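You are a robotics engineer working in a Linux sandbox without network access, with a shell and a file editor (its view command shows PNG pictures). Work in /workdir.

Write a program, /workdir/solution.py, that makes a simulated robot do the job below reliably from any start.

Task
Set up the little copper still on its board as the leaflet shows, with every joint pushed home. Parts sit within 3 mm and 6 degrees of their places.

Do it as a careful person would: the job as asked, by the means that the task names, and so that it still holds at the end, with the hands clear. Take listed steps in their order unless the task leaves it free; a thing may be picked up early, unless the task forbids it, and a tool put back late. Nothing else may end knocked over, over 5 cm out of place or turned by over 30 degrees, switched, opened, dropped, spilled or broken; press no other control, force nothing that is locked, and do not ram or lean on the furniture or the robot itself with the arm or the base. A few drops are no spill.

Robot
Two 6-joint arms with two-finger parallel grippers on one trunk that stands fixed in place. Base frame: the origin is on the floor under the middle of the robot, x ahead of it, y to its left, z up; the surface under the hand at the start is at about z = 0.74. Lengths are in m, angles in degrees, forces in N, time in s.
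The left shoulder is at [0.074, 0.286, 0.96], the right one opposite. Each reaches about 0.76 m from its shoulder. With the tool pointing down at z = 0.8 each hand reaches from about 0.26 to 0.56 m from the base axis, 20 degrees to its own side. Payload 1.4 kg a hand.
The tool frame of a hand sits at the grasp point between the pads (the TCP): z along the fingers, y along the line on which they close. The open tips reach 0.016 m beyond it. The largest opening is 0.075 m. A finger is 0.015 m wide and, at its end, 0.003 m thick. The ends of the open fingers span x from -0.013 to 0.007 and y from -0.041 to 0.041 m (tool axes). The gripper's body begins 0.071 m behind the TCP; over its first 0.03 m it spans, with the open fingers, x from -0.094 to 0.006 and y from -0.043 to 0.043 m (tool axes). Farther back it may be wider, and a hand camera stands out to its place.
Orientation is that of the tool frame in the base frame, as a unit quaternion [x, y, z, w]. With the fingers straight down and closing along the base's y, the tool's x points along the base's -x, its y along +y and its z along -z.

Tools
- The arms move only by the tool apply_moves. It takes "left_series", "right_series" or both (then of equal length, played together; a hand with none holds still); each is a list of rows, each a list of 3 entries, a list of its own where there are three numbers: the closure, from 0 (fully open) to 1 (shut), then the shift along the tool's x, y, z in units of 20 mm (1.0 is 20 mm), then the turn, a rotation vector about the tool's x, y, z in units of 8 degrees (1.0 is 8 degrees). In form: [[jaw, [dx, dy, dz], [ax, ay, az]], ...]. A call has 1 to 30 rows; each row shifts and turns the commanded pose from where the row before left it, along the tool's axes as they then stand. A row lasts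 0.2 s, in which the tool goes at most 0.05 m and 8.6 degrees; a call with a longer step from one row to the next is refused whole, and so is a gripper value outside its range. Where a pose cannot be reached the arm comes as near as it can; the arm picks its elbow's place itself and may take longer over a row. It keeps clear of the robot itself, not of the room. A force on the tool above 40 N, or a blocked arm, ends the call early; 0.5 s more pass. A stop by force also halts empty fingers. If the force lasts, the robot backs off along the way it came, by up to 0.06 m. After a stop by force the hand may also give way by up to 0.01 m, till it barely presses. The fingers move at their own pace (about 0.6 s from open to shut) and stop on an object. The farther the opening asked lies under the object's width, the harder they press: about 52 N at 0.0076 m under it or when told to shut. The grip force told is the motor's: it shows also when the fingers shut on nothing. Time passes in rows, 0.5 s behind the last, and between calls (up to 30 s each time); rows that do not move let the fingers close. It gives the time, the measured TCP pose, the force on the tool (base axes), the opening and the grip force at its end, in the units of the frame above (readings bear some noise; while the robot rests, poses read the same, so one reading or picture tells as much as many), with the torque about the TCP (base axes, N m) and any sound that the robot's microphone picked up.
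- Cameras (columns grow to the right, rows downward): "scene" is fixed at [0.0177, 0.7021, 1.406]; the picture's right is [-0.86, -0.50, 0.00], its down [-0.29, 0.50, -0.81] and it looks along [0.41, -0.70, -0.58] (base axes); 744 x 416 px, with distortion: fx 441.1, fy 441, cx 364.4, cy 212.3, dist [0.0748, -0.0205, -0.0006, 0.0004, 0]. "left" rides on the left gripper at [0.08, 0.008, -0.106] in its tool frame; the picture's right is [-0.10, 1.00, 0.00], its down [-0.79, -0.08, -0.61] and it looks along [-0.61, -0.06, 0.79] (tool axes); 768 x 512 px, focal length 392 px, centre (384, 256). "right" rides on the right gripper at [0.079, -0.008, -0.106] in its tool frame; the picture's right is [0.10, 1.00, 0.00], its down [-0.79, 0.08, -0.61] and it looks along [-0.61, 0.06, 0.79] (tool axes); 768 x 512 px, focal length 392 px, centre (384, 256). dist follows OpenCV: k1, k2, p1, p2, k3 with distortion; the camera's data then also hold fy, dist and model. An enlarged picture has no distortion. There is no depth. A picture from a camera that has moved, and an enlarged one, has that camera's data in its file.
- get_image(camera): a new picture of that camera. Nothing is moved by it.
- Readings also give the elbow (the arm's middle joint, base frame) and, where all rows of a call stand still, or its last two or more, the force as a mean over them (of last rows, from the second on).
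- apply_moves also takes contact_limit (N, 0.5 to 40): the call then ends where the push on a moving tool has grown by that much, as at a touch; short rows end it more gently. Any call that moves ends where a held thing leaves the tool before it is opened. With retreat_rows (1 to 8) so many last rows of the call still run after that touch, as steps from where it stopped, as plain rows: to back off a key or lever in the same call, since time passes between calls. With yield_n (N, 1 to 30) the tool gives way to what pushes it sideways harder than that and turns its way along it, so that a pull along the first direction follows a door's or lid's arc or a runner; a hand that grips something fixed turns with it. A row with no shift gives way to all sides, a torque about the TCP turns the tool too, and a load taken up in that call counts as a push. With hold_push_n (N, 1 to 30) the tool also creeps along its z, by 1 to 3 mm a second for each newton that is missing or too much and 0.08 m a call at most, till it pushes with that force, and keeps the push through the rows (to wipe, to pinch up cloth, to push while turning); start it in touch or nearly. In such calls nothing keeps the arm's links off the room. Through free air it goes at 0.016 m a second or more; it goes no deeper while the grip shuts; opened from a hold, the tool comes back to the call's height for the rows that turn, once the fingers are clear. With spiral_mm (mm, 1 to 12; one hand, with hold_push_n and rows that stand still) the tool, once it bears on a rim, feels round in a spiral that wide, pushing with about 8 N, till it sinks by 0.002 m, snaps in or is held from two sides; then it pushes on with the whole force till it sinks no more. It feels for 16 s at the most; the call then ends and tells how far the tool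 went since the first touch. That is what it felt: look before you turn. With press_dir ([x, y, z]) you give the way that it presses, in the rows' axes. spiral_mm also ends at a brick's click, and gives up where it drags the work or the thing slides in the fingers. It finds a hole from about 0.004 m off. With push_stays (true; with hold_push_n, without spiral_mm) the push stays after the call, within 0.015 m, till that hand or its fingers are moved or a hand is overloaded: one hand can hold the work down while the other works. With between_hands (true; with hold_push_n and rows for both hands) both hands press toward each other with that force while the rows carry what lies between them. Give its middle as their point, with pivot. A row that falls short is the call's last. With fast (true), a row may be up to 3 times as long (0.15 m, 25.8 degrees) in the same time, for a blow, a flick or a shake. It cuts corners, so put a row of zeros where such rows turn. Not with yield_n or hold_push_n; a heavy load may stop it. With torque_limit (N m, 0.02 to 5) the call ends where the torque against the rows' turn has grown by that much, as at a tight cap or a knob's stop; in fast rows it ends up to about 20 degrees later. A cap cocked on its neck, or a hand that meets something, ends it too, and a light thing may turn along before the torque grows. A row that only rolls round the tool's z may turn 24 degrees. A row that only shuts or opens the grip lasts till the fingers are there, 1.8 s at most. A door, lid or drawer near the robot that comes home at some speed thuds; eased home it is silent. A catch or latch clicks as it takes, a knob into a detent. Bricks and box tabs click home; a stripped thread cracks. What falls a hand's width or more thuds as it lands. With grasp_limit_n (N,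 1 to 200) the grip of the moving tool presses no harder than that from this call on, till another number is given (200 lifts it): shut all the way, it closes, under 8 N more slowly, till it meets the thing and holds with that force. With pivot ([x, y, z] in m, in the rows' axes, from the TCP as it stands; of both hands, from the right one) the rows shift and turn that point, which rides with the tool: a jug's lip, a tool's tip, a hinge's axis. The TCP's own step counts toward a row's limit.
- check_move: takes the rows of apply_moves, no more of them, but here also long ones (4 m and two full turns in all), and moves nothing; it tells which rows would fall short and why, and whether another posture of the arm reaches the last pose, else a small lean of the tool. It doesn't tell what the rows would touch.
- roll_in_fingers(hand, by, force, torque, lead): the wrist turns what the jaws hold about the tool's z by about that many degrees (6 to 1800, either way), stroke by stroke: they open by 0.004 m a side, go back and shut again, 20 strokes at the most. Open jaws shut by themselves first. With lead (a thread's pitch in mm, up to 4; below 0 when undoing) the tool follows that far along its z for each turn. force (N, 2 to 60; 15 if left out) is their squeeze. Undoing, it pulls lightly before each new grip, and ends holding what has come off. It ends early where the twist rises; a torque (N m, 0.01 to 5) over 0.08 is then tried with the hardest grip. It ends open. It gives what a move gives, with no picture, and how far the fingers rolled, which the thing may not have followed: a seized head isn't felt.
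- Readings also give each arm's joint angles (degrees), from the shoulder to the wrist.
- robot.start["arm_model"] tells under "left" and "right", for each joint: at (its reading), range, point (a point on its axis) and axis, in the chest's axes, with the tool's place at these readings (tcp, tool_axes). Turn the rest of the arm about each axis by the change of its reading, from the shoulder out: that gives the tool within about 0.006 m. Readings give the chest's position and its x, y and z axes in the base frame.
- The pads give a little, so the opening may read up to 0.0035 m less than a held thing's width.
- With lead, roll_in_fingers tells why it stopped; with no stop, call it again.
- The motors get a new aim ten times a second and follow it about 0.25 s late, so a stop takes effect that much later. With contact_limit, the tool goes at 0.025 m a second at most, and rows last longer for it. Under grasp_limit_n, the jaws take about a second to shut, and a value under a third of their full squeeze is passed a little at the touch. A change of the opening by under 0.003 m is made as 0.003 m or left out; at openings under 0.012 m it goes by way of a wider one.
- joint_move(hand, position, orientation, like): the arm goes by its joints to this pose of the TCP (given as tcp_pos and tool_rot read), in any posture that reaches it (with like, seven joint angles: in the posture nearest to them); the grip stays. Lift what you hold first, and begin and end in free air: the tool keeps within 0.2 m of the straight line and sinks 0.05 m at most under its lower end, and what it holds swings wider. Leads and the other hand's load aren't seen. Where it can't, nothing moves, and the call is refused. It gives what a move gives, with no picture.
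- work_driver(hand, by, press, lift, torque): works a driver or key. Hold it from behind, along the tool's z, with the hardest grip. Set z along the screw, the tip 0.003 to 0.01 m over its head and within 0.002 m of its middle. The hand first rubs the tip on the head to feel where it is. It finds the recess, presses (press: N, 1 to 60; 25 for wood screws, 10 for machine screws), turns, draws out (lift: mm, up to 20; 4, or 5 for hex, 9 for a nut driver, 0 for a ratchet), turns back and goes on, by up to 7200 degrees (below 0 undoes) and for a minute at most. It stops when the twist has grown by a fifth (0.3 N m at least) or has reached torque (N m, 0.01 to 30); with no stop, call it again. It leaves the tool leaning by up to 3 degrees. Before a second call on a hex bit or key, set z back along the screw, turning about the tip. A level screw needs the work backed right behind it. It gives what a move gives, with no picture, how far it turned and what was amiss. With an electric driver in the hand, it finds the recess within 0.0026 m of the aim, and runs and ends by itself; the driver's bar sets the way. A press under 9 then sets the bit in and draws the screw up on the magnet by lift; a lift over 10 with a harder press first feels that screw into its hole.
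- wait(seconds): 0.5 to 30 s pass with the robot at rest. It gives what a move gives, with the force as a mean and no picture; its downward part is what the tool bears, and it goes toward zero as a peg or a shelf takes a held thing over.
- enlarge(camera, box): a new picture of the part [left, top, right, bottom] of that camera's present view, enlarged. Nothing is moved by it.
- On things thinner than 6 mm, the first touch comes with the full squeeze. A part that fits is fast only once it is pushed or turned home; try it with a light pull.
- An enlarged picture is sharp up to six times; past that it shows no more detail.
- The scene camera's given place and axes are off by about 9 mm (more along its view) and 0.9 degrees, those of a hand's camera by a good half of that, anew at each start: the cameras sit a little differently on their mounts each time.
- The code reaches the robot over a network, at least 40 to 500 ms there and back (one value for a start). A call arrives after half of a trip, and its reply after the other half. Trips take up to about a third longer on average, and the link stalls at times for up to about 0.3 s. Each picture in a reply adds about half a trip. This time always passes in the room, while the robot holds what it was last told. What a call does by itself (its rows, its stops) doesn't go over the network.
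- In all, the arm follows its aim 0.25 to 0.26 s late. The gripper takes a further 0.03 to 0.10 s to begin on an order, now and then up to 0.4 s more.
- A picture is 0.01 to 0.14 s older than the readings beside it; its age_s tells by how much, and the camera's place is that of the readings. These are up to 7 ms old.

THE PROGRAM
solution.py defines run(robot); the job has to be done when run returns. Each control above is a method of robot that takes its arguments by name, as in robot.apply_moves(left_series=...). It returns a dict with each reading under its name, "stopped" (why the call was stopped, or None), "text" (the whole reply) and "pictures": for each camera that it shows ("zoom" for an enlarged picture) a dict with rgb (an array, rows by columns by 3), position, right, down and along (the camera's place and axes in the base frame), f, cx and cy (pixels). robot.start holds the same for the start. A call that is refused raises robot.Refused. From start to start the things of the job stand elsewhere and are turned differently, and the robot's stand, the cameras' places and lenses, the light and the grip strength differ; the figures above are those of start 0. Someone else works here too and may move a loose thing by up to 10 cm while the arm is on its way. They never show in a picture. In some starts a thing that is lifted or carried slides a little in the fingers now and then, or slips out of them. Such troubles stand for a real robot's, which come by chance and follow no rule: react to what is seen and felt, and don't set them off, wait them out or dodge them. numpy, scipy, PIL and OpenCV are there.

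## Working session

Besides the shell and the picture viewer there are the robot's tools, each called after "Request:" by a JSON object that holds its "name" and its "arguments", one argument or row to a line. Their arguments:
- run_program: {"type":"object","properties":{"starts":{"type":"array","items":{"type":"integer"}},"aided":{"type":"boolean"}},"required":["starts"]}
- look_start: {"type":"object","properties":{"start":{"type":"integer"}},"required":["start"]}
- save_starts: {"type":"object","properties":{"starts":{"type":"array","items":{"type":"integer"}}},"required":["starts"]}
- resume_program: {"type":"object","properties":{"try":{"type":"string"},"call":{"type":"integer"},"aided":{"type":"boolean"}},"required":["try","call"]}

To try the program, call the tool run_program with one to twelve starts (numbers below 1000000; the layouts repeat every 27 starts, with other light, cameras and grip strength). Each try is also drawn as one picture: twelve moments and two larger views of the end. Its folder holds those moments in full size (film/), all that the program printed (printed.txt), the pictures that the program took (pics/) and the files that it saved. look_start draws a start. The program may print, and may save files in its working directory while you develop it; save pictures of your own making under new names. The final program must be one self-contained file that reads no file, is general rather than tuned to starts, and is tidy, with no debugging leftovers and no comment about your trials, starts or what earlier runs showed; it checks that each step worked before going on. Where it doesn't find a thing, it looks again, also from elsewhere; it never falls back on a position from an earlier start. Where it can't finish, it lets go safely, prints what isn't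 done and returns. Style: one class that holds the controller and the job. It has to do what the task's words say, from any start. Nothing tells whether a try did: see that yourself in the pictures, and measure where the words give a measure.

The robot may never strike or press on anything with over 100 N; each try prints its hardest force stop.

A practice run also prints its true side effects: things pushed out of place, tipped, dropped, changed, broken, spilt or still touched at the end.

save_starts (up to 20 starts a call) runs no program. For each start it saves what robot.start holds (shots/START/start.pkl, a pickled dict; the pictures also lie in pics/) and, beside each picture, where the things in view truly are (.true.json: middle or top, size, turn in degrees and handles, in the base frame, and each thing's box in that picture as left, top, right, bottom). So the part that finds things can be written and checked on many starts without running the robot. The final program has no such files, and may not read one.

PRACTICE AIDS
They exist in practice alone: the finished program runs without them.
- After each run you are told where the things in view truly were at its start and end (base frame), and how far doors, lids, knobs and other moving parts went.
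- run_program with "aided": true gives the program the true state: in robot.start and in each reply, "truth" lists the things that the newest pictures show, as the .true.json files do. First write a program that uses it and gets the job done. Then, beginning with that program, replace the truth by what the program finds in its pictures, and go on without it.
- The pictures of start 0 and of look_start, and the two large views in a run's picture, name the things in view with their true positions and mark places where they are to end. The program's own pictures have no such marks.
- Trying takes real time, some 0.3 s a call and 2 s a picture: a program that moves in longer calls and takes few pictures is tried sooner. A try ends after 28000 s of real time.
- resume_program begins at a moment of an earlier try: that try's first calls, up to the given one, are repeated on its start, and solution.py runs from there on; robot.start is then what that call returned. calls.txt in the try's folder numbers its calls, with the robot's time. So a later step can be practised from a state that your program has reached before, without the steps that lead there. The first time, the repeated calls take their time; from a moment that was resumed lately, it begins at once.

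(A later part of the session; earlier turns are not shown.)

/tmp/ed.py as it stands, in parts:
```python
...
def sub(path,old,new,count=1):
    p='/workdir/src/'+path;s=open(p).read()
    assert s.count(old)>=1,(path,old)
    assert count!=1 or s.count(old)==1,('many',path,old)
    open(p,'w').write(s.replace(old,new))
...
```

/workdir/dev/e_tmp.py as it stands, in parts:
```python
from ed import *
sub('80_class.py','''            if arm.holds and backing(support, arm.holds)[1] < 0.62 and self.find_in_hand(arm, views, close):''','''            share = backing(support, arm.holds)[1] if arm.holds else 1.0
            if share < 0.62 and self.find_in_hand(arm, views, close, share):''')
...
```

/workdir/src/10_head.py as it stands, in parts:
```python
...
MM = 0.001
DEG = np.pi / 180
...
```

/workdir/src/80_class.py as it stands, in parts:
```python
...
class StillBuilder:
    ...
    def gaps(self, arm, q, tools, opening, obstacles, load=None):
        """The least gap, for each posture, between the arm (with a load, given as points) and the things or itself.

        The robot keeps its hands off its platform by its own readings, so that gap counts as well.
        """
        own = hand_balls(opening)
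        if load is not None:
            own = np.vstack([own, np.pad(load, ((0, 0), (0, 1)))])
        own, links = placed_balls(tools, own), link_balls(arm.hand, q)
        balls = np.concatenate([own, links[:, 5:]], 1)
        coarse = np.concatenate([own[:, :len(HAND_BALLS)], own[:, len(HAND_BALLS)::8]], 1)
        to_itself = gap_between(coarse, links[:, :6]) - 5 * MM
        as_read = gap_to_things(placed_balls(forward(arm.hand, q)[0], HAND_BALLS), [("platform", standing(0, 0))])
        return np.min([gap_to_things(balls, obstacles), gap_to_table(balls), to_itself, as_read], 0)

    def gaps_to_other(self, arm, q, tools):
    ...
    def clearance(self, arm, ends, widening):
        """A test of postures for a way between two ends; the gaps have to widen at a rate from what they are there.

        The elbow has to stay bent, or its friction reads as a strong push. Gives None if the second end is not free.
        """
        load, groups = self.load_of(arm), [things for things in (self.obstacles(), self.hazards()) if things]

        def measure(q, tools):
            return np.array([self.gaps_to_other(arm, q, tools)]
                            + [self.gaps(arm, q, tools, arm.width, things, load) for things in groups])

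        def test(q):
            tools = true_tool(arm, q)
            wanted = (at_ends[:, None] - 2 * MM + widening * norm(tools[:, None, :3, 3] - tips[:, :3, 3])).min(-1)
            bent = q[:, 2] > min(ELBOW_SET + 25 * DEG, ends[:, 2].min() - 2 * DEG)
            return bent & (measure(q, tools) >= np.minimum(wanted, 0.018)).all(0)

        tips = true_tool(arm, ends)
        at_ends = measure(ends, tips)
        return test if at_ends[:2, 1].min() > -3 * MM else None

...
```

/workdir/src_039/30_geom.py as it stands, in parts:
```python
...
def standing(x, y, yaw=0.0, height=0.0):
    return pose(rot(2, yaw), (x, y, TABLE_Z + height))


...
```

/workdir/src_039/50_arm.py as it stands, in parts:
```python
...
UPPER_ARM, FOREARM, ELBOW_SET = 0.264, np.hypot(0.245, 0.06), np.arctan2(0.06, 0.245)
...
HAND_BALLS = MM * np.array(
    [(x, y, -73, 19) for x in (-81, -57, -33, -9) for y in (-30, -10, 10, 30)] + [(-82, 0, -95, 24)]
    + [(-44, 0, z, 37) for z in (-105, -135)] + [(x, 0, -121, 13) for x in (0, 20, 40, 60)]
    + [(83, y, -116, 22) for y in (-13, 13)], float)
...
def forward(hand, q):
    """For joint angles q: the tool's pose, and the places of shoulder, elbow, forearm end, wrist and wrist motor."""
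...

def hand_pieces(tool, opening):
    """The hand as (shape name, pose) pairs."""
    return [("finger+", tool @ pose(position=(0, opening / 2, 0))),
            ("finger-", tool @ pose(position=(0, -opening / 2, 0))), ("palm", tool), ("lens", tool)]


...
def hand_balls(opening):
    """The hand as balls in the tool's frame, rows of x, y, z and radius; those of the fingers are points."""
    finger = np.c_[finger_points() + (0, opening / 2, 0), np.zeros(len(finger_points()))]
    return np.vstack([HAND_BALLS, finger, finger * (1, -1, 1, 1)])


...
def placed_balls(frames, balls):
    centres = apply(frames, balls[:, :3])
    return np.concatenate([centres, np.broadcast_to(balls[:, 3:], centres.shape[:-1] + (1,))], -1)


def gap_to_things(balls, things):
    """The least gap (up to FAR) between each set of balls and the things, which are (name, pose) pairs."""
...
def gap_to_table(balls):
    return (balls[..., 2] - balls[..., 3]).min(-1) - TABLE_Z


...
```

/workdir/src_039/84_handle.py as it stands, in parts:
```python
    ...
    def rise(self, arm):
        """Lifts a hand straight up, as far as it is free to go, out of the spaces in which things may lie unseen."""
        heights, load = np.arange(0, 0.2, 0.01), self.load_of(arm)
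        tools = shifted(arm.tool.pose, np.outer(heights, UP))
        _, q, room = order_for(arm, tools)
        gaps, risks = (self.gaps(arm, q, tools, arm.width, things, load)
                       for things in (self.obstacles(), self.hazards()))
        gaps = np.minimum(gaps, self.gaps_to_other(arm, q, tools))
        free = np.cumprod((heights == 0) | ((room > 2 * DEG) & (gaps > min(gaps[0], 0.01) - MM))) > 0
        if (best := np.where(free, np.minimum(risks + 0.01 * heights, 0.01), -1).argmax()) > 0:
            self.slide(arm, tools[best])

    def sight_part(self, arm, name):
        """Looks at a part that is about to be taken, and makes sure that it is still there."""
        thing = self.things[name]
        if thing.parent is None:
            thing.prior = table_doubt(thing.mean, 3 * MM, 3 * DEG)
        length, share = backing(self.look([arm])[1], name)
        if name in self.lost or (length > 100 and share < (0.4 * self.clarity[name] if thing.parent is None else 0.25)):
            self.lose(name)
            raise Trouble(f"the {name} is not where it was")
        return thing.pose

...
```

```bash
cd /workdir; cat src/82_survey.py; cat dev/ed.py; cat dev/build.py
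```

```text
    # ------------------------------------------------------------ finding the things

    def calibrate_mount(self, arm):
        """Measures how the camera sits on the hand, from where the fingers show in its picture."""
        view = make_view(self.call("get_image", camera=arm.hand)["pictures"][arm.hand], None)
        view.hidden[int(0.77 * view.size[1]):] = 1
        fingers = {name: body(frame) for name, frame in hand_pieces(np.eye(4), arm.width)[:2]}
        doubt = spread(3.5 * MM, 0.4 * DEG) + np.outer(*[np.r_[6 * MM * arm.mount[:3, 2], 0, 0, 0]] * 2)
        fits = [(0.5, arm.mount)]
        for shift in np.mgrid[-6:7:4, -6:7:4, -18:19:6].reshape(3, -1).T * MM:
            view.carrier = body(arm.mount, doubt)
            view.carrier.pose = arm.mount @ pose(position=shift)
            fits.append((backing(fit([view], fingers, (8, 6, 5, 4, 3, 2, 2, 1.5)))[1], view.carrier.pose))
        log("mount", arm.hand, max(f[0] for f in fits), difference(max(fits, key=lambda pair: pair[0])[1], arm.mount) * 1000)  #DBG
        arm.mount = max(fits, key=lambda pair: pair[0])[1]

    def survey_view(self, arm, x, y, z, heading, tilt):
        """Takes a view from a pose, given for the left hand. The view keeps its own carrier and readings."""
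        side = SIDE[arm.hand]
        q, _ = backward(arm.hand, pose(tool_axes(side * heading * DEG, tilt * DEG), (x, side * y, z)))
        self.attempt(self.follow, arm, q)
        view = self.snap(arm)
        view.carrier = body(arm.tool.pose, arm.tool.prior)
        view.arm, view.q, view.reading = arm, arm.q, arm.reading
        return view

    def adjust(self, views, reaches):
        """Fits survey views and the things found so far, and learns the arms' errors from them."""
        for arm in self.arms.values():
            arm.sightings = [s for s in arm.sightings if s.spell >= 0]
        support = fit(views, self.things, reaches)
        for k, view in enumerate(views):
            length, share = backing({key: v for key, v in support.items() if key[0] == k})
            view.good = length > 200 and share > 0.45
            if view.good:
                view.arm.sightings.append(sighting(view.q, -1, view.reading, view.carrier))
        for arm in self.arms.values():
            learn_faults(arm)
            self.predict(arm)
        for view in views:
            expected = nudged(view.reading, pose_error(view.arm, view.q))
            view.carrier.mean, view.carrier.prior = expected, 2 * pose_doubt(view.arm, view.q)
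            if not view.good:
                view.carrier.pose = expected.copy()
        return support

    def survey(self):
        """Looks over the whole table with both hands' cameras."""
        views = []
        for arm in self.arms.values():
            self.park(self.other(arm))
            self.calibrate_mount(arm)
            self.set_empty(arm, 0.0)
            views += [self.survey_view(arm, *place) for place in SURVEY]
        return views

    def find_board(self, views):
        """Finds the board while the cameras' poses are still in doubt, and corrects them by it."""
        low, best = np.array([0.12, -0.6]), Rec(support=0.0)
        for _, frame in likely_places(table_share(views, low, (160, 300), []), low, "board", np.eye(4), 4):
            trial = Rec(views=[altered(view, carrier=body(view.carrier.pose, view.carrier.prior)) for view in views],
                        board=on_table(frame, 0.02, 8 * DEG))
            showing = [view for view in trial.views if self.shown_share(view, "board", frame) > 0.4]
            for view in showing:
                aim(view, {"board": trial.board}, 50, 4)
            if showing:
                trial.support = backing(fit(showing, {"board": trial.board}, (12, 10, 8, 6, 4, 3, 2, 1.5)))[1]
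                best = max(best, trial, key=lambda t: t.support)
        if best.support < 0.4:
            raise Trouble("the board is not to be seen")
        self.things["board"] = best.board
        for view, fitted in zip(views, best.views):
            view.carrier.pose = fitted.carrier.pose
        self.adjust(views, (3, 2, 1.5))

    def accept(self, finds, least):
        """Takes over, the best first, the finds that show well enough and lie where nothing else does."""
        log("finds", " ".join("%s %.2f(%.0f)" % (f.name[:5], f.support, lean_of(f.pose) / DEG) for f in sorted(finds, key=lambda find: -find.support)[:16]))  #DBG
        for find in sorted(finds, key=lambda find: -find.support):
            others = [(name, thing.pose) for name, thing in self.known().items()]
            if find.support > least and find.name not in self.known() and not overlaps(find.name, find.pose, others) \
                    and not any(encloses(*other, middle_of(find.name, find.pose)) for other in others):
                self.put_on_record(find.name, on_table(find.pose, 5 * MM, 4 * DEG))

    def put_on_record(self, name, thing):
        """Notes a thing's new place; the parts that sit on it have gone along."""
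        old, self.things[name] = self.things.get(name), thing
        self.lost.discard(name)
        for other, child in list(self.things.items()):
            if old is not None and child.parent is old:
                self.put_on_record(other, body(thing.pose @ child.mean, child.prior, thing))

    def in_holder(self, views):
        """The best find of the neck in its holder, which may have been seen the wrong way round."""
        places = self.things["pipe holder"].pose @ pose(rot(2, (0, np.pi))) @ NECK_IN_HOLDER
        return best_of(try_place(views, "neck", place, {}) for place in places)

    def put_in_holder(self):
        holder = self.things["pipe holder"]
        self.put_on_record("neck", body(holder.pose @ NECK_IN_HOLDER, spread(0.4 * MM, 0.4 * DEG), holder))

    def find_things(self, views):
        """Finds the things in the survey's views; each round corrects the cameras and seeks the doubtful anew."""
        self.find_board(views)
        for least, sure in ((0.33, 0.5), (0.36, 0.45), (0.36, 0.35)):
            wanted = [(name, np.eye(4)) for name in [*PARTS, *FIXTURES] if name not in [*self.things, "neck"]]
            self.accept(search(views, wanted, self.things), least)
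            if "pipe holder" in self.things and "neck" not in self.things:
                holder = self.in_holder(views).pose @ inverse(NECK_IN_HOLDER)
                self.things["pipe holder"] = on_table(holder, 5 * MM, 4 * DEG)
                self.put_in_holder()
            for view in views:
                if not view.good:
                    aim(view, self.things, 12, 2)
            support = self.adjust(views, (6, 4, 3, 2, 1.5))
            log("shares", " ".join("%s %.0f/%.2f" % (n[:5], *backing(support, n)) for n in self.things))  #DBG
            self.things = {name: thing for name, thing in self.things.items()
                           if name == "board" or all(np.greater(backing(support, name), (300, sure)))}
        self.remember(self.things, support)
        self.find_bulk(views)
        self.searching = False
        dbg_survey(self, views)  #DBG

    def find_bulk(self, views):
        """Finds the edge of the arms' platform, and the leaflet and the bottles from where they hide the table."""
        frames, shifts = standing(0, 0, np.arange(-4, 4.1, 0.5) * DEG), np.outer(np.arange(-20, 21, 2) * MM, X)
        platform = hunt(views, "platform", frames, np.tile(shifts, (len(frames), 1, 1)), 1)[0]
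        log("platform", platform[:2, 3] * 1000, yaw_of(platform) / DEG)  #DBG
        low, others = np.array([0.5, -0.8]), [(name, thing.pose) for name, thing in self.things.items()]
        self.bulk, share = [("platform", platform)], table_share(views, low, (125, 400), others)
        for name, sought, levels in (("leaflet", "leaflet", 1), ("bottles", "bottle", 3)):
            for score, frame in likely_places(share[:levels], low, sought, np.eye(4), 5):
                if score > 0.2 and frame[0, 3] > 0.62 and not overlaps(sought, frame, self.obstacles(), 0.02):
                    self.bulk.append((name, frame))
                    log("bulk", name, "%.2f" % score, frame[:2, 3], round(yaw_of(frame) / DEG))  #DBG
                    break

    # ------------------------------------------------------------ finding a thing again

    def shown_spots(self, view, spots):
        """Which of the spots on the table a view shows."""
        hidden = view.hidden.copy()
        for name, frame, *_ in view.screens + [(name, thing.pose) for name, thing in self.known(["board"]).items()]:
            cover(view, hidden, apply(frame, shape_of(name).coarse))
        pixels, depth = project(view, spots)
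        return in_picture(altered(view, hidden=hidden), pixels, depth) * np.minimum(0.35 / abs(depth), 1)

    def new_views(self, point, ranges, worth, views, focus=None):
        """Looks at a point from a side that the views so far lack. Gives a wide view, and a close one of the focus."""
        arm = min(self.arms.values(),
                  key=lambda arm: bearing(arm.hand, point)[1] - 0.08 * (arm is self.worker) + bool(arm.holds))
        eyes = np.reshape([lens_of(view)[:3, 3] for view in views], (-1, 3))
        self.park(self.other(arm))
        self.set_empty(arm, 0.0)
        tool = self.vantage(arm, point, (25, 75), ranges,
                            lambda view: 4 * worth(view) + 12 * norm(eyes - lens_of(view)[:3, 3]).min(initial=0.15))
        if tool is None:
            return []
        self.travel(arm, tool)
        return [altered(view, carrier=body(arm.tool.pose), slack=arm.tool.cov + spread(0.3 * MM, 0.08 * DEG))
                for view in self.look([arm], focus)[0]]

    def refind(self, name):
        """Finds a thing that is lost or missing; meanwhile the hands keep high, since it may lie anywhere.

        If it has not moved at all, it only shows faintly, and less is asked of its edges from then on.
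        """
        self.searching = True
        try:
            for arm in self.arms.values():
                self.rise(arm)
            finds = [find for find in self.look_round(name) if find.support > 0.4]
        finally:
            self.searching = False
        if not finds:
            raise Trouble(NOT_SEEN.format(name))
        old, find = self.things.get(name), best_of(finds)
        if old and old.parent is None and norm(difference(old.pose, find.pose)[:3]) < 8 * MM:
            self.clarity[name] *= 0.7
        self.note(find)
        log("REFOUND", name, self.things[name].pose[:3, 3] * 1000, "lean %.0f" % (lean_of(self.things[name].pose) / DEG), dbg_truth(self, name))  #DBG

    def look_round(self, name):
        """Looks for a thing round its last place first, then farther and farther off. Gives the finds examined."""
        spots = np.array([(x, y, TABLE_Z + 0.01) for x in np.arange(0.17, 0.8, 0.03)
                          for y in np.arange(-0.66, 0.67, 0.03)])
        hope, views, examined = np.full(len(spots), 0.015), [], []
        if name in self.things:
            hope += np.exp(-np.square(norm((spots - self.things[name].pose[:3, 3])[:, :2]) / 0.11))
        for count in range(1, 17):
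            point = spots[(np.exp(-np.square(norm(spots[:, None] - spots) / 0.08)) @ hope).argmax()]
            new = self.new_views(point, (0.26, 0.5),
                                 lambda view: self.shown_spots(view, spots) @ hope / hope.sum(), views)
            hope *= 1 - 0.55 * (self.shown_spots(new[0], spots) if new else norm(spots - point) < 0.1)
            views += new
            if len(views) > 2 and (count < 6 or count % 2 == 0):
                tried = [(find.name, find.pose) for find in examined]
                finds = [find for find in self.seek(name, views, count < 6)
                         if not overlaps(name, find.pose, tried, 2 * MM)]
                examined += [self.examine(best_of(finds))] if finds else []
                if examined and examined[-1].support > 0.52:
                    break
        return examined

    def beside(self, name):
        """The known things, but for those that a thing carries and takes along."""
        return self.known({"board": self.seated, "pipe holder": ["neck"]}.get(name, ()))

    def likely(self, finds, known):
        """The finds that show fairly well and lie on their seats or where nothing else does."""
        others = [(name, thing.pose) for name, thing in known.items() if name != "pipe holder"]
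        log("finds", " ".join("%.2f(%.0f)" % (f.support, lean_of(f.pose) / DEG) for f in sorted(finds, key=lambda find: -find.support)[:12]))  #DBG
        return [find for find in finds if find.support > 0.3 and height_of(find.name, find.pose) > -6 * MM
                and (norm(self.off_seat(find)[:3]) < 5 * MM or not overlaps(find.name, find.pose, others))]

    def seek(self, name, views, thorough):
        """Tries a thing in its old place, on its seat and all over the table; if thorough, also on things near by."""
        known = self.beside(name)
        finds = search(views, [(name, rest) for rest in resting_poses(name)], known)
        if name in PARTS and finds:
            finds += hunt_fallen(views, name, middle_of(name, best_of(finds).pose), 0.016, known)
        if name in self.things:
            finds.append(try_place(views, name, self.things[name].pose, known, LOOSE_DOUBT if name in PARTS else None))
        if name == "neck" and "pipe holder" in known:
            finds.append(self.in_holder(views))
        if self.has_base(name):
            finds.append(self.on_seat(name, views))
        if thorough and name in PARTS and name in self.things and max(find.support for find in finds) < 0.6:
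            finds += hunt_fallen(views, name, middle_of(name, self.things[name].pose), 0.072, known)
        return self.likely(finds, known)

    def examine(self, find):
        """Looks closely at a find from three sides. Gives what fits best there."""
        name, views, middle = find.name, [], middle_of(find.name, find.pose)
        points = middle + (shape_of(name).radius + 0.01) * BALL
        for _ in range(3):
            views += self.new_views(middle, (0.22, 0.42),
                                    lambda view: self.shown_share(view, name, find.pose), views, points)
        known = self.beside(name)
        wide = [view for view in views if view.f < 1.2 * self.arms["left"].focal]
        finds = [try_place(wide, name, find.pose, known, find.doubt)]
        if name in PARTS:
            finds += hunt_fallen(wide, name, middle, 0.02, known)
        finds = [try_place(views, name, other.pose, known, other.doubt, 6) for other in finds]
        dbg_examined(self, views, best_of(finds))  #DBG
        return best_of(self.likely(finds, known) or [altered(find, support=0.0)])

    def has_base(self, name):
        return name in PARTS and set(bases_of(name)) <= {"board", *self.seated}

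    def off_seat(self, find):
        """The step from a part's seat to where it was found; a long one if the seat is not there yet."""
        return difference(find.pose, self.aligned(find.name, find.pose)) if self.has_base(find.name) else np.ones(6)

    def note(self, find):
        """Records where a thing was found: home on its base, askew on it, in its holder or lying loose."""
        name, frame, off, holder = find.name, find.pose, self.off_seat(find), self.known().get("pipe holder")
        if norm(off[:2]) < 0.02 and -5 * MM < off[2] < PARTS[name].over:
            doubt = spread(0.5 * MM, 0.3 * DEG) if is_home(off) else SEAT_DOUBT
            self.put_on_record(name, body(frame, doubt, self.things[PARTS[name].base]))
            self.seated += [name] * (is_home(off) and name not in self.seated)
        elif name == "neck" and holder and is_home(difference(frame, holder.pose @ NECK_IN_HOLDER) / 2.5):
            self.put_in_holder()
        else:
            self.put_on_record(name, on_table(levelled(name, frame), 3 * MM, 3 * DEG))
import sys
def sub(path,old,new,count=1):
    p='/workdir/src/'+path;s=open(p).read()
    assert s.count(old)>=1,(path,old)
    assert count!=1 or s.count(old)==1,('many',path,old)
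    open(p,'w').write(s.replace(old,new))
def between(path,a,b,new):
    p='/workdir/src/'+path;s=open(p).read()
    i=s.index(a);j=s.index(b,i+1) if b else len(s)
    open(p,'w').write(s[:i]+new+s[j:])
import glob,sys,re
def source(debug=True,extra=None,upto='99'):
    out=''
    for f in sorted(glob.glob('/workdir/src/*.py')):
        if f.split('/')[-1][:2]<=upto: out+=open(f).read()
    if not debug:
        out=re.sub(r'(?ms)^[ ]*#DBG<\n.*?#DBG>\n','',out)
        out=''.join(l for l in out.splitlines(True) if not l.rstrip().endswith('#DBG'))
    if extra: out+='\n'+open(extra).read()
    return out
def load(upto='99',extra=None):
    import importlib.util
    import os
    p=f'/tmp/sol_{os.getpid()}.py';open(p,'w').write(source(True,extra,upto))
    sp=importlib.util.spec_from_file_location('sol',p);m=importlib.util.module_from_spec(sp);sp.loader.exec_module(m);return m
if __name__=='__main__':
    a=sys.argv[1:]
    text=source('final' not in a,next((x for x in a if x.endswith('.py')),None))
    for x in a:
        if x.endswith('.pkl'):
            import base64,zlib
            text+='\nRESUME=%r\n'%base64.b64encode(zlib.compress(open(x,'rb').read()))
    open('/workdir/solution.py','w').write(text)
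```

```bash
cd /workdir/dev; cat > /tmp/e1.py <<'EOF'
from ed import *
sub('80_class.py','''        own = hand_balls(opening)
        if load is not None:
''','''        own = hand_balls(opening)
        as_read = placed_balls(forward(arm.hand, q)[0], np.maximum(own, (-1, -1, -1, 4 * MM)))
        if load is not None:
''')
sub('80_class.py','''        as_read = gap_to_things(placed_balls(forward(arm.hand, q)[0], HAND_BALLS), [("platform", standing(0, 0))])
        return np.min([gap_to_things(balls, obstacles), gap_to_table(balls), to_itself, as_read], 0)
''','''        to_platform = gap_to_things(as_read, [("platform", standing(0, 0))])
        return np.min([gap_to_things(balls, obstacles), gap_to_table(balls), to_itself, to_platform], 0)
''')
sub('80_class.py','''        The elbow has to stay bent, or its friction reads as a strong push. Gives None if the second end is not free.
''','''        Gives None if the second end is not free.
''')
sub('80_class.py','''            bent = q[:, 2] > min(ELBOW_SET + 25 * DEG, ends[:, 2].min() - 2 * DEG)
            return bent & (measure(q, tools) >= np.minimum(wanted, 0.018)).all(0)
''','''            return stays_bent(q, ends) & (measure(q, tools) >= np.minimum(wanted, 0.018)).all(0)
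''')
sub('50_arm.py','''def hand_pieces(tool, opening):''','''def stays_bent(q, ends):
    """Which postures have the elbow well bent, or as much as at the ends; a straight one reads friction as a push."""
    return q[:, 2] > min(ELBOW_SET + 25 * DEG, ends[:, 2].min() - 2 * DEG)


def hand_pieces(tool, opening):''')
sub('84_handle.py','''        free = np.cumprod((heights == 0) | ((room > 2 * DEG) & (gaps > min(gaps[0], 0.01) - MM))) > 0
''','''        free = (room > 2 * DEG) & stays_bent(q, q[:1]) & (gaps > min(gaps[0], 0.01) - MM)
        free = np.cumprod(free | (heights == 0)) > 0
''')
sub('84_handle.py','''        if name in self.lost or (length > 100 and share < (0.4 * self.clarity[name] if thing.parent is None else 0.25)):
''','''        if name in self.lost or (length > 100 and thing.parent is not None and share < 0.25):
''')
EOF
python3 /tmp/e1.py; grep -n "sight_part\|TROUBLE" ../runs/03[89]*/log.txt | grep "not where" | head -40; grep -n "def dbg_look" -A25 ../src/95_debug.py
```

```text
../runs/038_start5013/log.txt:442:[666 1014s] TROUBLE advance the thermometer is not where it was
../runs/039_start6018/log.txt:511:[740 1066s] TROUBLE advance the thermometer is not where it was
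72:def dbg_look(B, arms, views, things, support):
73-    D.looks += 1
74-    text = " ".join("%s:%.0f/%.2f" % (n[:4], *backing(support, n)) for n in things if backing(support, n)[0] > 20)
75-    log("look %d" % D.looks, [a.hand for a in arms], text)
76-    for a in arms:
77-        d = difference(a.tool.pose, a.tool.mean)
78-        log("     ", a.hand, "surprise", d[:3] * 1000, d[3:] / DEG, "F", a.force, "w %.1f" % (a.width * 1000))
79-        if a.holds:
80-            th = B.things[a.holds]
81-            d = difference(inverse(a.tool.pose) @ th.pose, th.mean)
82-            log("      grip change", d[:3] * 1000, d[3:] / DEG, "sd", np.sqrt(np.diag(th.cov))[:3] * 1000, np.sqrt(np.diag(th.cov))[3:] / DEG, dbg_truth(B, a.holds))
83-    if D.draw:
84-        dbg_tile([dbg_draw(v, things) for v in views], 2 if len(views) > 1 else 1, "look%03d.jpg" % D.looks)
85-
86-
87-def dbg_plan(B, name, best):
88-    t0, t1 = B.things[name].pose @ best.twin @ best.grasp.frame, best.goal @ best.grasp.frame
89-    log("plan", name, best.arm.hand, best.to, "cost %.2f" % best.cost, "grasp", best.grasp.middle * 1000, "w %.0f" % (best.grasp.width * 1000), "pad", apply(inverse(best.grasp.frame), best.grasp.middle[None])[0] * 1000,
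90-        "tilt %.0f" % (np.arccos(-t0[2, 2]) / DEG), "q", backward(best.arm.hand, t0)[0].round(2) / DEG // 1, "->", backward(best.arm.hand, t1)[0] / DEG // 1, "goal", best.goal[:3, 3], "lean %.0f" % (lean_of(best.goal) / DEG))
91-
92-
93-def dbg_way(B, arm, planner, q):
94-    if arm.holds:
95-        h = B.heights(arm, q) * 1000
96-        log("way", arm.holds, planner.__name__, len(q), "heights", h[np.linspace(0, len(q) - 1, 9).astype(int)].astype(int))
97-
```

```bash
cd /workdir; grep -n "resume at" runs/039_start6015/log.txt | tail -3; grep -n "TROUBLE" runs/039_start6015/log.txt | head; python3 dev/build.py runs/039_start6015/state_thermometer.pkl; cd dev; python3 lint.py | tail -5
```

```text
388:[553 909s] ===== dome (resume at call 553)
433:[617 996s] ===== neck (resume at call 617)
479:[676 1095s] ===== thermometer (resume at call 676)
151:[238 422s] TROUBLE advance the furnace slipped out of the right hand
357:[509 849s] TROUBLE advance the sieve has slid in the fingers
482:[679 1118s] TROUBLE advance the right arm met something on its way
485:[683 1136s] TROUBLE advance the right arm met something on its way
unused def __init__
unread attrs {None}
dbg []
2584 lines; >130: 0 >120: 0 max 120
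```

Request:
{"name": "resume_program", "arguments": {
  "try": "039_start6015",
  "call": 676,
  "aided": true
}}

```text
start 6015: the program ran to its end; ended at 1217 s after 66 calls; force stops 0; side effects: none; picture: runs/040_start6015/film.png
truly, at the start (base frame, m): still board middle [0.409, -0.043, 0.754], turned -160.0 degrees; spirit burner middle [0.212, 0.373, 0.758], turned -131.0 degrees; iron furnace middle [0.284, 0.189, 0.766], turned -98.0 degrees; copper boiler middle [0.425, 0.15, 0.778], turned -87.0 degrees; herb sieve middle [0.445, 0.406, 0.756], turned -38.0 degrees; copper dome middle [0.493, 0.304, 0.77], turned 62.0 degrees; tasting cup middle [0.528, -0.211, 0.761], turned -121.0 degrees; tub stand middle [0.237, -0.233, 0.772], turned 83.0 degrees; cooling tub middle [0.372, -0.304, 0.778], turned 61.0 degrees; copper worm middle [0.427, -0.202, 0.781], turned 154.0 degrees; swan neck middle [0.372, -0.404, 0.782], turned 177.0 degrees; thermometer middle [0.179, -0.406, 0.752], turned 86.0 degrees; pipe holder middle [0.372, -0.404, 0.759], turned 177.0 degrees; thermometer holder middle [0.28, -0.475, 0.749], turned -90.0 degrees; leaflet middle [0.726, -0.069, 0.873], turned -90.0 degrees
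truly, at the end (base frame, m): still board middle [0.409, -0.043, 0.754], turned -160.0 degrees; spirit burner middle [0.47, -0.02, 0.775], turned 70.0 degrees; iron furnace middle [0.47, -0.02, 0.784], turned -126.0 degrees; copper boiler middle [0.469, -0.02, 0.838], turned -106.0 degrees; copper dome middle [0.47, -0.021, 0.898], turned 25.0 degrees; tasting cup middle [0.348, -0.066, 0.779], turned -96.0 degrees; tub stand middle [0.348, -0.066, 0.79], turned 20.0 degrees; cooling tub middle [0.348, -0.065, 0.852], turned 96.0 degrees; copper worm middle [0.348, -0.065, 0.867], turned -178.0 degrees; swan neck middle [0.409, -0.043, 0.932], turned -160.0 degrees; thermometer middle [0.45, -0.028, 0.968], turned -124.0 degrees; thermometer holder middle [0.28, -0.475, 0.749], turned -90.0 degrees; pipe holder middle [0.372, -0.404, 0.759], turned 177.0 degrees
The still is set up.
```

```bash
cd /workdir; grep -c . runs/040_start6015/log.txt; grep "TROUBLE\|plan" runs/040_start6015/log.txt | cut -c1-200; python3 dev/build.py; cp -r src src_041
```

```text
45
[676 0s] plan thermometer right seat cost 4.35 grasp [ 0.   0.  18.5] w 30 pad [-3.  0.  6.] tilt 30 q [-25.  35. 130.  42. 101. -22.] -> [  49.   36.   65.   71.  119. -102.] goal [ 0.45 -0.03  0.96]
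[689 1130s] plan thermometer right seat cost 1.72 grasp [ 0.   0.  18.5] w 30 pad [-2.17  0.31  5.22] tilt 30 q [-33.  31. 125.  52.  96. -12.] -> [  49.   37.   66.   71.  120. -102.] goal [ 0.45 -0.
```

Request:
{"name": "run_program", "arguments": {
  "starts": [7019,7020,7021,7022,7023,7024,7025,7026,7027,7028],
  "aided": true
}}

```text
start 7019: the program ran to its end; ended at 1136 s after 805 calls; force stops 0; side effects: none; picture: runs/041_start7019/film.png
truly, at the start (base frame, m): still board middle [0.387, -0.035, 0.754], turned -88.0 degrees; spirit burner middle [0.32, 0.34, 0.758], turned 115.0 degrees; iron furnace middle [0.221, 0.162, 0.766], turned 155.0 degrees; copper boiler middle [0.427, 0.198, 0.778], turned -124.0 degrees; herb sieve middle [0.355, 0.505, 0.756], turned -83.0 degrees; copper dome middle [0.439, 0.379, 0.77], turned 19.0 degrees; tasting cup middle [0.568, -0.227, 0.761], turned -140.0 degrees; tub stand middle [0.222, -0.08, 0.772], turned 55.0 degrees; cooling tub middle [0.537, 0.02, 0.778], turned 31.0 degrees; copper worm middle [0.511, -0.49, 0.781], turned -1.0 degrees; swan neck middle [0.397, -0.253, 0.782], turned -166.0 degrees; thermometer middle [0.35, -0.442, 0.752], turned -102.0 degrees; pipe holder middle [0.397, -0.253, 0.759], turned -166.0 degrees; thermometer holder middle [0.28, -0.425, 0.749], turned -90.0 degrees; leaflet middle [0.722, -0.063, 0.873], turned -91.0 degrees
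truly, at the end (base frame, m): still board middle [0.387, -0.035, 0.754], turned -88.0 degrees; spirit burner middle [0.385, 0.031, 0.775], turned 66.0 degrees; iron furnace middle [0.385, 0.03, 0.784], turned 121.0 degrees; copper boiler middle [0.384, 0.031, 0.838], turned -146.0 degrees; copper dome middle [0.384, 0.03, 0.898], turned -32.0 degrees; tasting cup middle [0.39, -0.099, 0.779], turned -113.0 degrees; tub stand middle [0.39, -0.099, 0.79], turned 93.0 degrees; cooling tub middle [0.391, -0.099, 0.852], turned 4.0 degrees; copper worm middle [0.39, -0.1, 0.867], turned 52.0 degrees; swan neck middle [0.387, -0.036, 0.932], turned -87.0 degrees; thermometer middle [0.385, 0.008, 0.968], turned -36.0 degrees; thermometer holder middle [0.28, -0.425, 0.749], turned -90.0 degrees
The still is set up.

start 7020: the program ran to its end; ended at 1416 s after 828 calls; force stops 0; side effects: none; picture: runs/041_start7020/film.png
truly, at the start (base frame, m): still board middle [0.425, -0.042, 0.754], turned -87.0 degrees; spirit burner middle [0.577, 0.074, 0.758], turned -38.0 degrees; iron furnace middle [0.294, 0.209, 0.766], turned -163.0 degrees; copper boiler middle [0.435, 0.174, 0.778], turned -177.0 degrees; herb sieve middle [0.497, 0.418, 0.756], turned -96.0 degrees; copper dome middle [0.308, 0.345, 0.77], turned 59.0 degrees; tasting cup middle [0.428, -0.507, 0.761], turned 16.0 degrees; tub stand middle [0.352, -0.28, 0.772], turned 95.0 degrees; cooling tub middle [0.531, -0.263, 0.778], turned 37.0 degrees; copper worm middle [0.682, -0.386, 0.781], turned -95.0 degrees; swan neck middle [0.428, -0.369, 0.782], turned 178.0 degrees; thermometer middle [0.274, -0.452, 0.752], turned 17.0 degrees; pipe holder middle [0.429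, -0.369, 0.759], turned 178.0 degrees; thermometer holder middle [0.33, -0.475, 0.749], turned -90.0 degrees
truly, at the end (base frame, m): still board middle [0.425, -0.042, 0.754], turned -87.0 degrees; spirit burner middle [0.422, 0.023, 0.775], turned -47.0 degrees; iron furnace middle [0.422, 0.023, 0.784], turned 176.0 degrees; copper boiler middle [0.421, 0.023, 0.838], turned 167.0 degrees; copper dome middle [0.422, 0.024, 0.898], turned 8.0 degrees; tasting cup middle [0.429, -0.106, 0.779], turned 76.0 degrees; tub stand middle [0.429, -0.106, 0.79], turned 93.0 degrees; cooling tub middle [0.429, -0.106, 0.852], turned 62.0 degrees; copper worm middle [0.429, -0.106, 0.867], turned -55.0 degrees; swan neck middle [0.425, -0.042, 0.932], turned -87.0 degrees; thermometer middle [0.423, 0.002, 0.968], turned 113.0 degrees; thermometer holder middle [0.33, -0.475, 0.749], turned -90.0 degrees; pipe holder middle [0.429, -0.369, 0.759], turned 178.0 degrees
The still is set up.

start 7021: the program ran to its end; ended at 1485 s after 902 calls; force stops 0; side effects: none; picture: runs/041_start7021/film.png
truly, at the start (base frame, m): still board middle [0.342, -0.17, 0.754], turned -160.0 degrees; spirit burner middle [0.31, 0.025, 0.758], turned -140.0 degrees; iron furnace middle [0.397, 0.144, 0.766], turned 142.0 degrees; copper boiler middle [0.56, 0.101, 0.778], turned 169.0 degrees; herb sieve middle [0.43, 0.359, 0.756], turned -110.0 degrees; copper dome middle [0.263, 0.286, 0.77], turned 156.0 degrees; tasting cup middle [0.509, -0.457, 0.761], turned -114.0 degrees; tub stand middle [0.369, -0.571, 0.772], turned -7.0 degrees; cooling tub middle [0.561, -0.038, 0.778], turned 158.0 degrees; copper worm middle [0.555, -0.186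, 0.781], turned 70.0 degrees; swan neck middle [0.335, -0.386, 0.782], turned 169.0 degrees; thermometer middle [0.548, -0.539, 0.752], turned -169.0 degrees; pipe holder middle [0.336, -0.386, 0.759], turned 169.0 degrees; thermometer holder middle [0.33, -0.475, 0.749], turned -90.0 degrees
truly, at the end (base frame, m): still board middle [0.342, -0.17, 0.754], turned -160.0 degrees; spirit burner middle [0.403, -0.148, 0.775], turned -169.0 degrees; iron furnace middle [0.403, -0.147, 0.784], turned 123.0 degrees; copper boiler middle [0.403, -0.148, 0.838], turned 140.0 degrees; copper dome middle [0.403, -0.149, 0.898], turned 94.0 degrees; tasting cup middle [0.282, -0.193, 0.779], turned -69.0 degrees; tub stand middle [0.282, -0.193, 0.79], turned 20.0 degrees; cooling tub middle [0.282, -0.193, 0.852], turned 162.0 degrees; copper worm middle [0.281, -0.192, 0.867], turned 76.0 degrees; swan neck middle [0.342, -0.171, 0.932], turned -161.0 degrees; thermometer middle [0.383, -0.157, 0.968], turned -122.0 degrees; thermometer holder middle [0.33, -0.475, 0.749], turned -90.0 degrees; pipe holder middle [0.336, -0.386, 0.759], turned 169.0 degrees
The still is set up.
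advance the furnace slipped out of the right hand; advance the dome is not where it was

start 7022: the program ran to its end; ended at 1302 s after 774 calls; force stops 0; side effects: none; picture: runs/041_start7022/film.png
truly, at the start (base frame, m): still board middle [0.429, -0.044, 0.754], turned 26.0 degrees; spirit burner middle [0.191, 0.384, 0.758], turned 124.0 degrees; iron furnace middle [0.251, 0.216, 0.766], turned 37.0 degrees; copper boiler middle [0.418, 0.151, 0.778], turned -85.0 degrees; herb sieve middle [0.413, 0.44, 0.756], turned -144.0 degrees; copper dome middle [0.434, 0.329, 0.77], turned 86.0 degrees; tasting cup middle [0.341, -0.503, 0.761], turned -117.0 degrees; tub stand middle [0.312, -0.232, 0.772], turned -157.0 degrees; cooling tub middle [0.533, -0.266, 0.778], turned -39.0 degrees; copper worm middle [0.201, -0.502, 0.781], turned 132.0 degrees; swan neck middle [0.501, -0.411, 0.782], turned 146.0 degrees; thermometer middle [0.206, -0.407, 0.752], turned -35.0 degrees; thermometer holder middle [0.28, -0.475, 0.749], turned -90.0 degrees; pipe holder middle [0.501, -0.412, 0.759], turned 146.0 degrees
truly, at the end (base frame, m): still board middle [0.429, -0.044, 0.754], turned 26.0 degrees; spirit burner middle [0.37, -0.071, 0.775], turned -36.0 degrees; iron furnace middle [0.37, -0.071, 0.784], turned -1.0 degrees; copper boiler middle [0.37, -0.072, 0.838], turned -110.0 degrees; copper dome middle [0.371, -0.071, 0.898], turned 32.0 degrees; tasting cup middle [0.487, -0.015, 0.779], turned -43.0 degrees; tub stand middle [0.488, -0.015, 0.79], turned -154.0 degrees; cooling tub middle [0.487, -0.015, 0.852], turned -13.0 degrees; copper worm middle [0.488, -0.016, 0.867], turned -134.0 degrees; swan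 neck middle [0.429, -0.043, 0.932], turned 25.0 degrees; thermometer middle [0.39, -0.062, 0.968], turned -66.0 degrees; thermometer holder middle [0.28, -0.475, 0.749], turned -90.0 degrees
The still is set up.
advance the burner slipped out of the left hand

start 7023: the program ran to its end; ended at 1217 s after 744 calls; force stops 0; side effects: none; picture: runs/041_start7023/film.png
truly, at the start (base frame, m): still board middle [0.456, -0.073, 0.754], turned -95.0 degrees; spirit burner middle [0.293, 0.051, 0.758], turned -105.0 degrees; iron furnace middle [0.392, 0.176, 0.766], turned -16.0 degrees; copper boiler middle [0.542, 0.174, 0.778], turned -112.0 degrees; herb sieve middle [0.318, 0.371, 0.756], turned -45.0 degrees; copper dome middle [0.586, 0.025, 0.77], turned -74.0 degrees; tasting cup middle [0.332, -0.234, 0.761], turned -103.0 degrees; tub stand middle [0.48, -0.261, 0.772], turned 12.0 degrees; cooling tub middle [0.591, -0.116, 0.778], turned -93.0 degrees; copper worm middle [0.667, -0.473, 0.781], turned -22.0 degrees; swan neck middle [0.436, -0.396, 0.782], turned -172.0 degrees; thermometer middle [0.338, -0.316, 0.752], turned 32.0 degrees; pipe holder middle [0.436, -0.396, 0.759], turned -172.0 degrees; thermometer holder middle [0.38, -0.475, 0.749], turned -90.0 degrees
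truly, at the end (base frame, m): still board middle [0.456, -0.073, 0.754], turned -95.0 degrees; spirit burner middle [0.462, -0.009, 0.775], turned -126.0 degrees; iron furnace middle [0.462, -0.009, 0.784], turned -34.0 degrees; copper boiler middle [0.462, -0.009, 0.838], turned -134.0 degrees; copper dome middle [0.461, -0.009, 0.898], turned -84.0 degrees; tasting cup middle [0.45, -0.138, 0.779], turned -99.0 degrees; tub stand middle [0.45, -0.137, 0.79], turned 84.0 degrees; cooling tub middle [0.45, -0.137, 0.852], turned -87.0 degrees; copper worm middle [0.45, -0.137, 0.867], turned 21.0 degrees; swan neck middle [0.455, -0.074, 0.932], turned -95.0 degrees; thermometer middle [0.46, -0.03, 0.968], turned 75.0 degrees; thermometer holder middle [0.38, -0.475, 0.749], turned -90.0 degrees; pipe holder middle [0.436, -0.396, 0.759], turned -172.0 degrees
The still is set up.

start 7024: the program ran to its end; ended at 1246 s after 746 calls; force stops 0; side effects: none; picture: runs/041_start7024/film.png
truly, at the start (base frame, m): still board middle [0.417, -0.097, 0.754], turned 95.0 degrees; spirit burner middle [0.552, -0.015, 0.758], turned 89.0 degrees; iron furnace middle [0.478, 0.136, 0.766], turned -73.0 degrees; copper boiler middle [0.474, 0.293, 0.778], turned 70.0 degrees; herb sieve middle [0.403, 0.448, 0.756], turned -143.0 degrees; copper dome middle [0.333, 0.236, 0.77], turned -33.0 degrees; tasting cup middle [0.509, -0.297, 0.761], turned -126.0 degrees; tub stand middle [0.633, -0.308, 0.772], turned -19.0 degrees; cooling tub middle [0.459, -0.573, 0.778], turned 141.0 degrees; copper worm middle [0.349, -0.28, 0.781], turned -165.0 degrees; swan neck middle [0.513, -0.412, 0.782], turned -168.0 degrees; thermometer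 middle [0.276, -0.44, 0.752], turned 66.0 degrees; thermometer holder middle [0.38, -0.475, 0.749], turned -90.0 degrees; pipe holder middle [0.514, -0.412, 0.759], turned -168.0 degrees
truly, at the end (base frame, m): still board middle [0.417, -0.097, 0.754], turned 95.0 degrees; spirit burner middle [0.423, -0.161, 0.775], turned 82.0 degrees; iron furnace middle [0.424, -0.161, 0.784], turned -91.0 degrees; copper boiler middle [0.423, -0.161, 0.838], turned 16.0 degrees; copper dome middle [0.423, -0.161, 0.898], turned -76.0 degrees; tasting cup middle [0.412, -0.032, 0.779], turned -87.0 degrees; tub stand middle [0.411, -0.032, 0.79], turned 95.0 degrees; cooling tub middle [0.412, -0.032, 0.852], turned -149.0 degrees; copper worm middle [0.411, -0.032, 0.867], turned -125.0 degrees; swan neck middle [0.417, -0.096, 0.932], turned 95.0 degrees; thermometer middle [0.421, -0.14, 0.968], turned 151.0 degrees; thermometer holder middle [0.38, -0.475, 0.749], turned -90.0 degrees
The still is set up.

start 7025: the program ran to its end; ended at 1219 s after 770 calls; force stops 0; side effects: none; picture: runs/041_start7025/film.png
truly, at the start (base frame, m): still board middle [0.43, -0.038, 0.754], turned -75.0 degrees; spirit burner middle [0.216, -0.014, 0.758], turned -88.0 degrees; iron furnace middle [0.297, 0.289, 0.766], turned 166.0 degrees; copper boiler middle [0.417, 0.506, 0.778], turned -78.0 degrees; herb sieve middle [0.399, 0.179, 0.756], turned 20.0 degrees; copper dome middle [0.435, 0.329, 0.77], turned 55.0 degrees; tasting cup middle [0.374, -0.519, 0.761], turned 75.0 degrees; tub stand middle [0.238, -0.297, 0.772], turned -97.0 degrees; cooling tub middle [0.404, -0.244, 0.778], turned 101.0 degrees; copper worm middle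 [0.292, -0.488, 0.781], turned 160.0 degrees; swan neck middle [0.44, -0.373, 0.782], turned 162.0 degrees; thermometer middle [0.205, -0.197, 0.752], turned 62.0 degrees; thermometer holder middle [0.28, -0.425, 0.749], turned -90.0 degrees; pipe holder middle [0.441, -0.373, 0.759], turned 162.0 degrees; leaflet middle [0.698, 0.11, 0.873], turned -96.0 degrees
truly, at the end (base frame, m): still board middle [0.43, -0.038, 0.754], turned -75.0 degrees; spirit burner middle [0.414, 0.025, 0.775], turned 0.0 degrees; iron furnace middle [0.413, 0.024, 0.784], turned 128.0 degrees; copper boiler middle [0.414, 0.024, 0.838], turned -145.0 degrees; copper dome middle [0.413, 0.025, 0.898], turned 8.0 degrees; tasting cup middle [0.447, -0.1, 0.779], turned 140.0 degrees; tub stand middle [0.448, -0.101, 0.79], turned -75.0 degrees; cooling tub middle [0.447, -0.1, 0.852], turned 123.0 degrees; copper worm middle [0.447, -0.101, 0.867], turned -137.0 degrees; swan neck middle [0.43, -0.038, 0.932], turned -75.0 degrees; thermometer middle [0.418, 0.004, 0.968], turned 177.0 degrees; thermometer holder middle [0.28, -0.425, 0.749], turned -90.0 degrees; pipe holder middle [0.441, -0.373, 0.759], turned 162.0 degrees
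The still is set up.

start 7026: the program ran to its end; ended at 1243 s after 835 calls; force stops 0; side effects: none; picture: runs/041_start7026/film.png
truly, at the start (base frame, m): still board middle [0.397, 0.16, 0.754], turned -172.0 degrees; spirit burner middle [0.512, 0.47, 0.758], turned 137.0 degrees; iron furnace middle [0.337, 0.345, 0.766], turned 0.0 degrees; copper boiler middle [0.533, 0.334, 0.778], turned -81.0 degrees; herb sieve middle [0.61, 0.517, 0.756], turned 75.0 degrees; copper dome middle [0.483, 0.586, 0.77], turned -57.0 degrees; tasting cup middle [0.507, -0.362, 0.761], turned -134.0 degrees; tub stand middle [0.613, 0.069, 0.772], turned -50.0 degrees; cooling tub middle [0.551, -0.059, 0.778], turned -87.0 degrees; copper worm middle [0.322, -0.175, 0.781], turned -55.0 degrees; swan neck middle [0.494, -0.182, 0.782], turned 175.0 degrees; thermometer middle [0.741, -0.068, 0.752], turned -163.0 degrees; thermometer holder middle [0.38, -0.275, 0.749], turned -90.0 degrees; pipe holder middle [0.494, -0.182, 0.759], turned 175.0 degrees
truly, at the end (base frame, m): still board middle [0.397, 0.16, 0.754], turned -172.0 degrees; spirit burner middle [0.462, 0.17, 0.775], turned 96.0 degrees; iron furnace middle [0.461, 0.17, 0.784], turned -27.0 degrees; copper boiler middle [0.462, 0.17, 0.838], turned -108.0 degrees; copper dome middle [0.463, 0.17, 0.898], turned -110.0 degrees; tasting cup middle [0.334, 0.152, 0.779], turned -79.0 degrees; tub stand middle [0.333, 0.152, 0.79], turned 8.0 degrees; cooling tub middle [0.333, 0.152, 0.852], turned -50.0 degrees; copper worm middle [0.333, 0.152, 0.867], turned -18.0 degrees; swan neck middle [0.398, 0.16, 0.932], turned -172.0 degrees; thermometer middle [0.441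, 0.166, 0.968], turned -124.0 degrees
The still is set up.
advance the cup is not where it was; advance the thermometer has slid in the fingers; advance the thermometer is not where it was

start 7027: the program ran to its end; ended at 1205 s after 789 calls; force stops 0; side effects: none; picture: runs/041_start7027/film.png
truly, at the start (base frame, m): still board middle [0.344, -0.04, 0.754], turned -95.0 degrees; spirit burner middle [0.532, -0.019, 0.758], turned -44.0 degrees; iron furnace middle [0.499, -0.156, 0.766], turned 71.0 degrees; copper boiler middle [0.364, 0.19, 0.778], turned -6.0 degrees; herb sieve middle [0.217, 0.4, 0.756], turned -89.0 degrees; copper dome middle [0.554, 0.168, 0.77], turned -17.0 degrees; tasting cup middle [0.34, -0.572, 0.761], turned -62.0 degrees; tub stand middle [0.289, -0.254, 0.772], turned 71.0 degrees; cooling tub middle [0.494, -0.285, 0.778], turned 17.0 degrees; copper worm middle [0.443, -0.461, 0.781], turned -127.0 degrees; swan neck middle [0.291, -0.382, 0.782], turned 170.0 degrees; thermometer middle [0.194, -0.479, 0.752], turned 96.0 degrees; pipe holder middle [0.291, -0.382, 0.759], turned 170.0 degrees; thermometer holder middle [0.28, -0.475, 0.749], turned -90.0 degrees; leaflet middle [0.709, -0.156, 0.873], turned -91.0 degrees
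truly, at the end (base frame, m): still board middle [0.344, -0.04, 0.754], turned -95.0 degrees; spirit burner middle [0.35, 0.025, 0.775], turned -26.0 degrees; iron furnace middle [0.349, 0.025, 0.784], turned 109.0 degrees; copper boiler middle [0.35, 0.025, 0.838], turned -34.0 degrees; copper dome middle [0.35, 0.025, 0.898], turned -46.0 degrees; tasting cup middle [0.34, -0.105, 0.779], turned 19.0 degrees; tub stand middle [0.339, -0.105, 0.79], turned 85.0 degrees; cooling tub middle [0.338, -0.106, 0.852], turned 43.0 degrees; copper worm middle [0.338, -0.106, 0.867], turned -78.0 degrees; swan neck middle [0.344, -0.041, 0.932], turned -95.0 degrees; thermometer middle [0.348, 0.003, 0.968], turned -59.0 degrees; thermometer holder middle [0.28, -0.475, 0.749], turned -90.0 degrees; pipe holder middle [0.291, -0.382, 0.759], turned 170.0 degrees
The still is set up.
advance the boiler slipped out of the left hand; advance the worm slipped out of the right hand

start 7028: the program ran to its end; ended at 1119 s after 773 calls; force stops 0; side effects: none; picture: runs/041_start7028/film.png
truly, at the start (base frame, m): still board middle [0.336, 0.055, 0.754], turned 167.0 degrees; spirit burner middle [0.299, 0.493, 0.758], turned -52.0 degrees; iron furnace middle [0.325, 0.289, 0.766], turned -62.0 degrees; copper boiler middle [0.609, 0.305, 0.778], turned -140.0 degrees; herb sieve middle [0.458, 0.413, 0.756], turned -49.0 degrees; copper dome middle [0.536, -0.072, 0.77], turned 170.0 degrees; tasting cup middle [0.367, -0.439, 0.761], turned 99.0 degrees; tub stand middle [0.231, -0.207, 0.772], turned 172.0 degrees; cooling tub middle [0.643, -0.366, 0.778], turned -109.0 degrees; copper worm middle [0.188, -0.391, 0.781], turned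 -82.0 degrees; swan neck middle [0.462, -0.27, 0.782], turned -161.0 degrees; thermometer middle [0.362, -0.095, 0.752], turned -104.0 degrees; thermometer holder middle [0.28, -0.425, 0.749], turned -90.0 degrees; pipe holder middle [0.462, -0.27, 0.759], turned -161.0 degrees
truly, at the end (base frame, m): still board middle [0.336, 0.055, 0.754], turned 167.0 degrees; spirit burner middle [0.399, 0.04, 0.775], turned -132.0 degrees; iron furnace middle [0.398, 0.04, 0.784], turned -98.0 degrees; copper boiler middle [0.398, 0.04, 0.838], turned -178.0 degrees; copper dome middle [0.399, 0.04, 0.898], turned -168.0 degrees; tasting cup middle [0.273, 0.07, 0.779], turned -174.0 degrees; tub stand middle [0.272, 0.07, 0.79], turned 167.0 degrees; cooling tub middle [0.272, 0.069, 0.852], turned -49.0 degrees; copper worm middle [0.272, 0.069, 0.867], turned 120.0 degrees; swan neck middle [0.335, 0.055, 0.932], turned 167.0 degrees; thermometer middle [0.378, 0.045, 0.968], turned -86.0 degrees; thermometer holder middle [0.28, -0.425, 0.749], turned -90.0 degrees
The still is set up.
```

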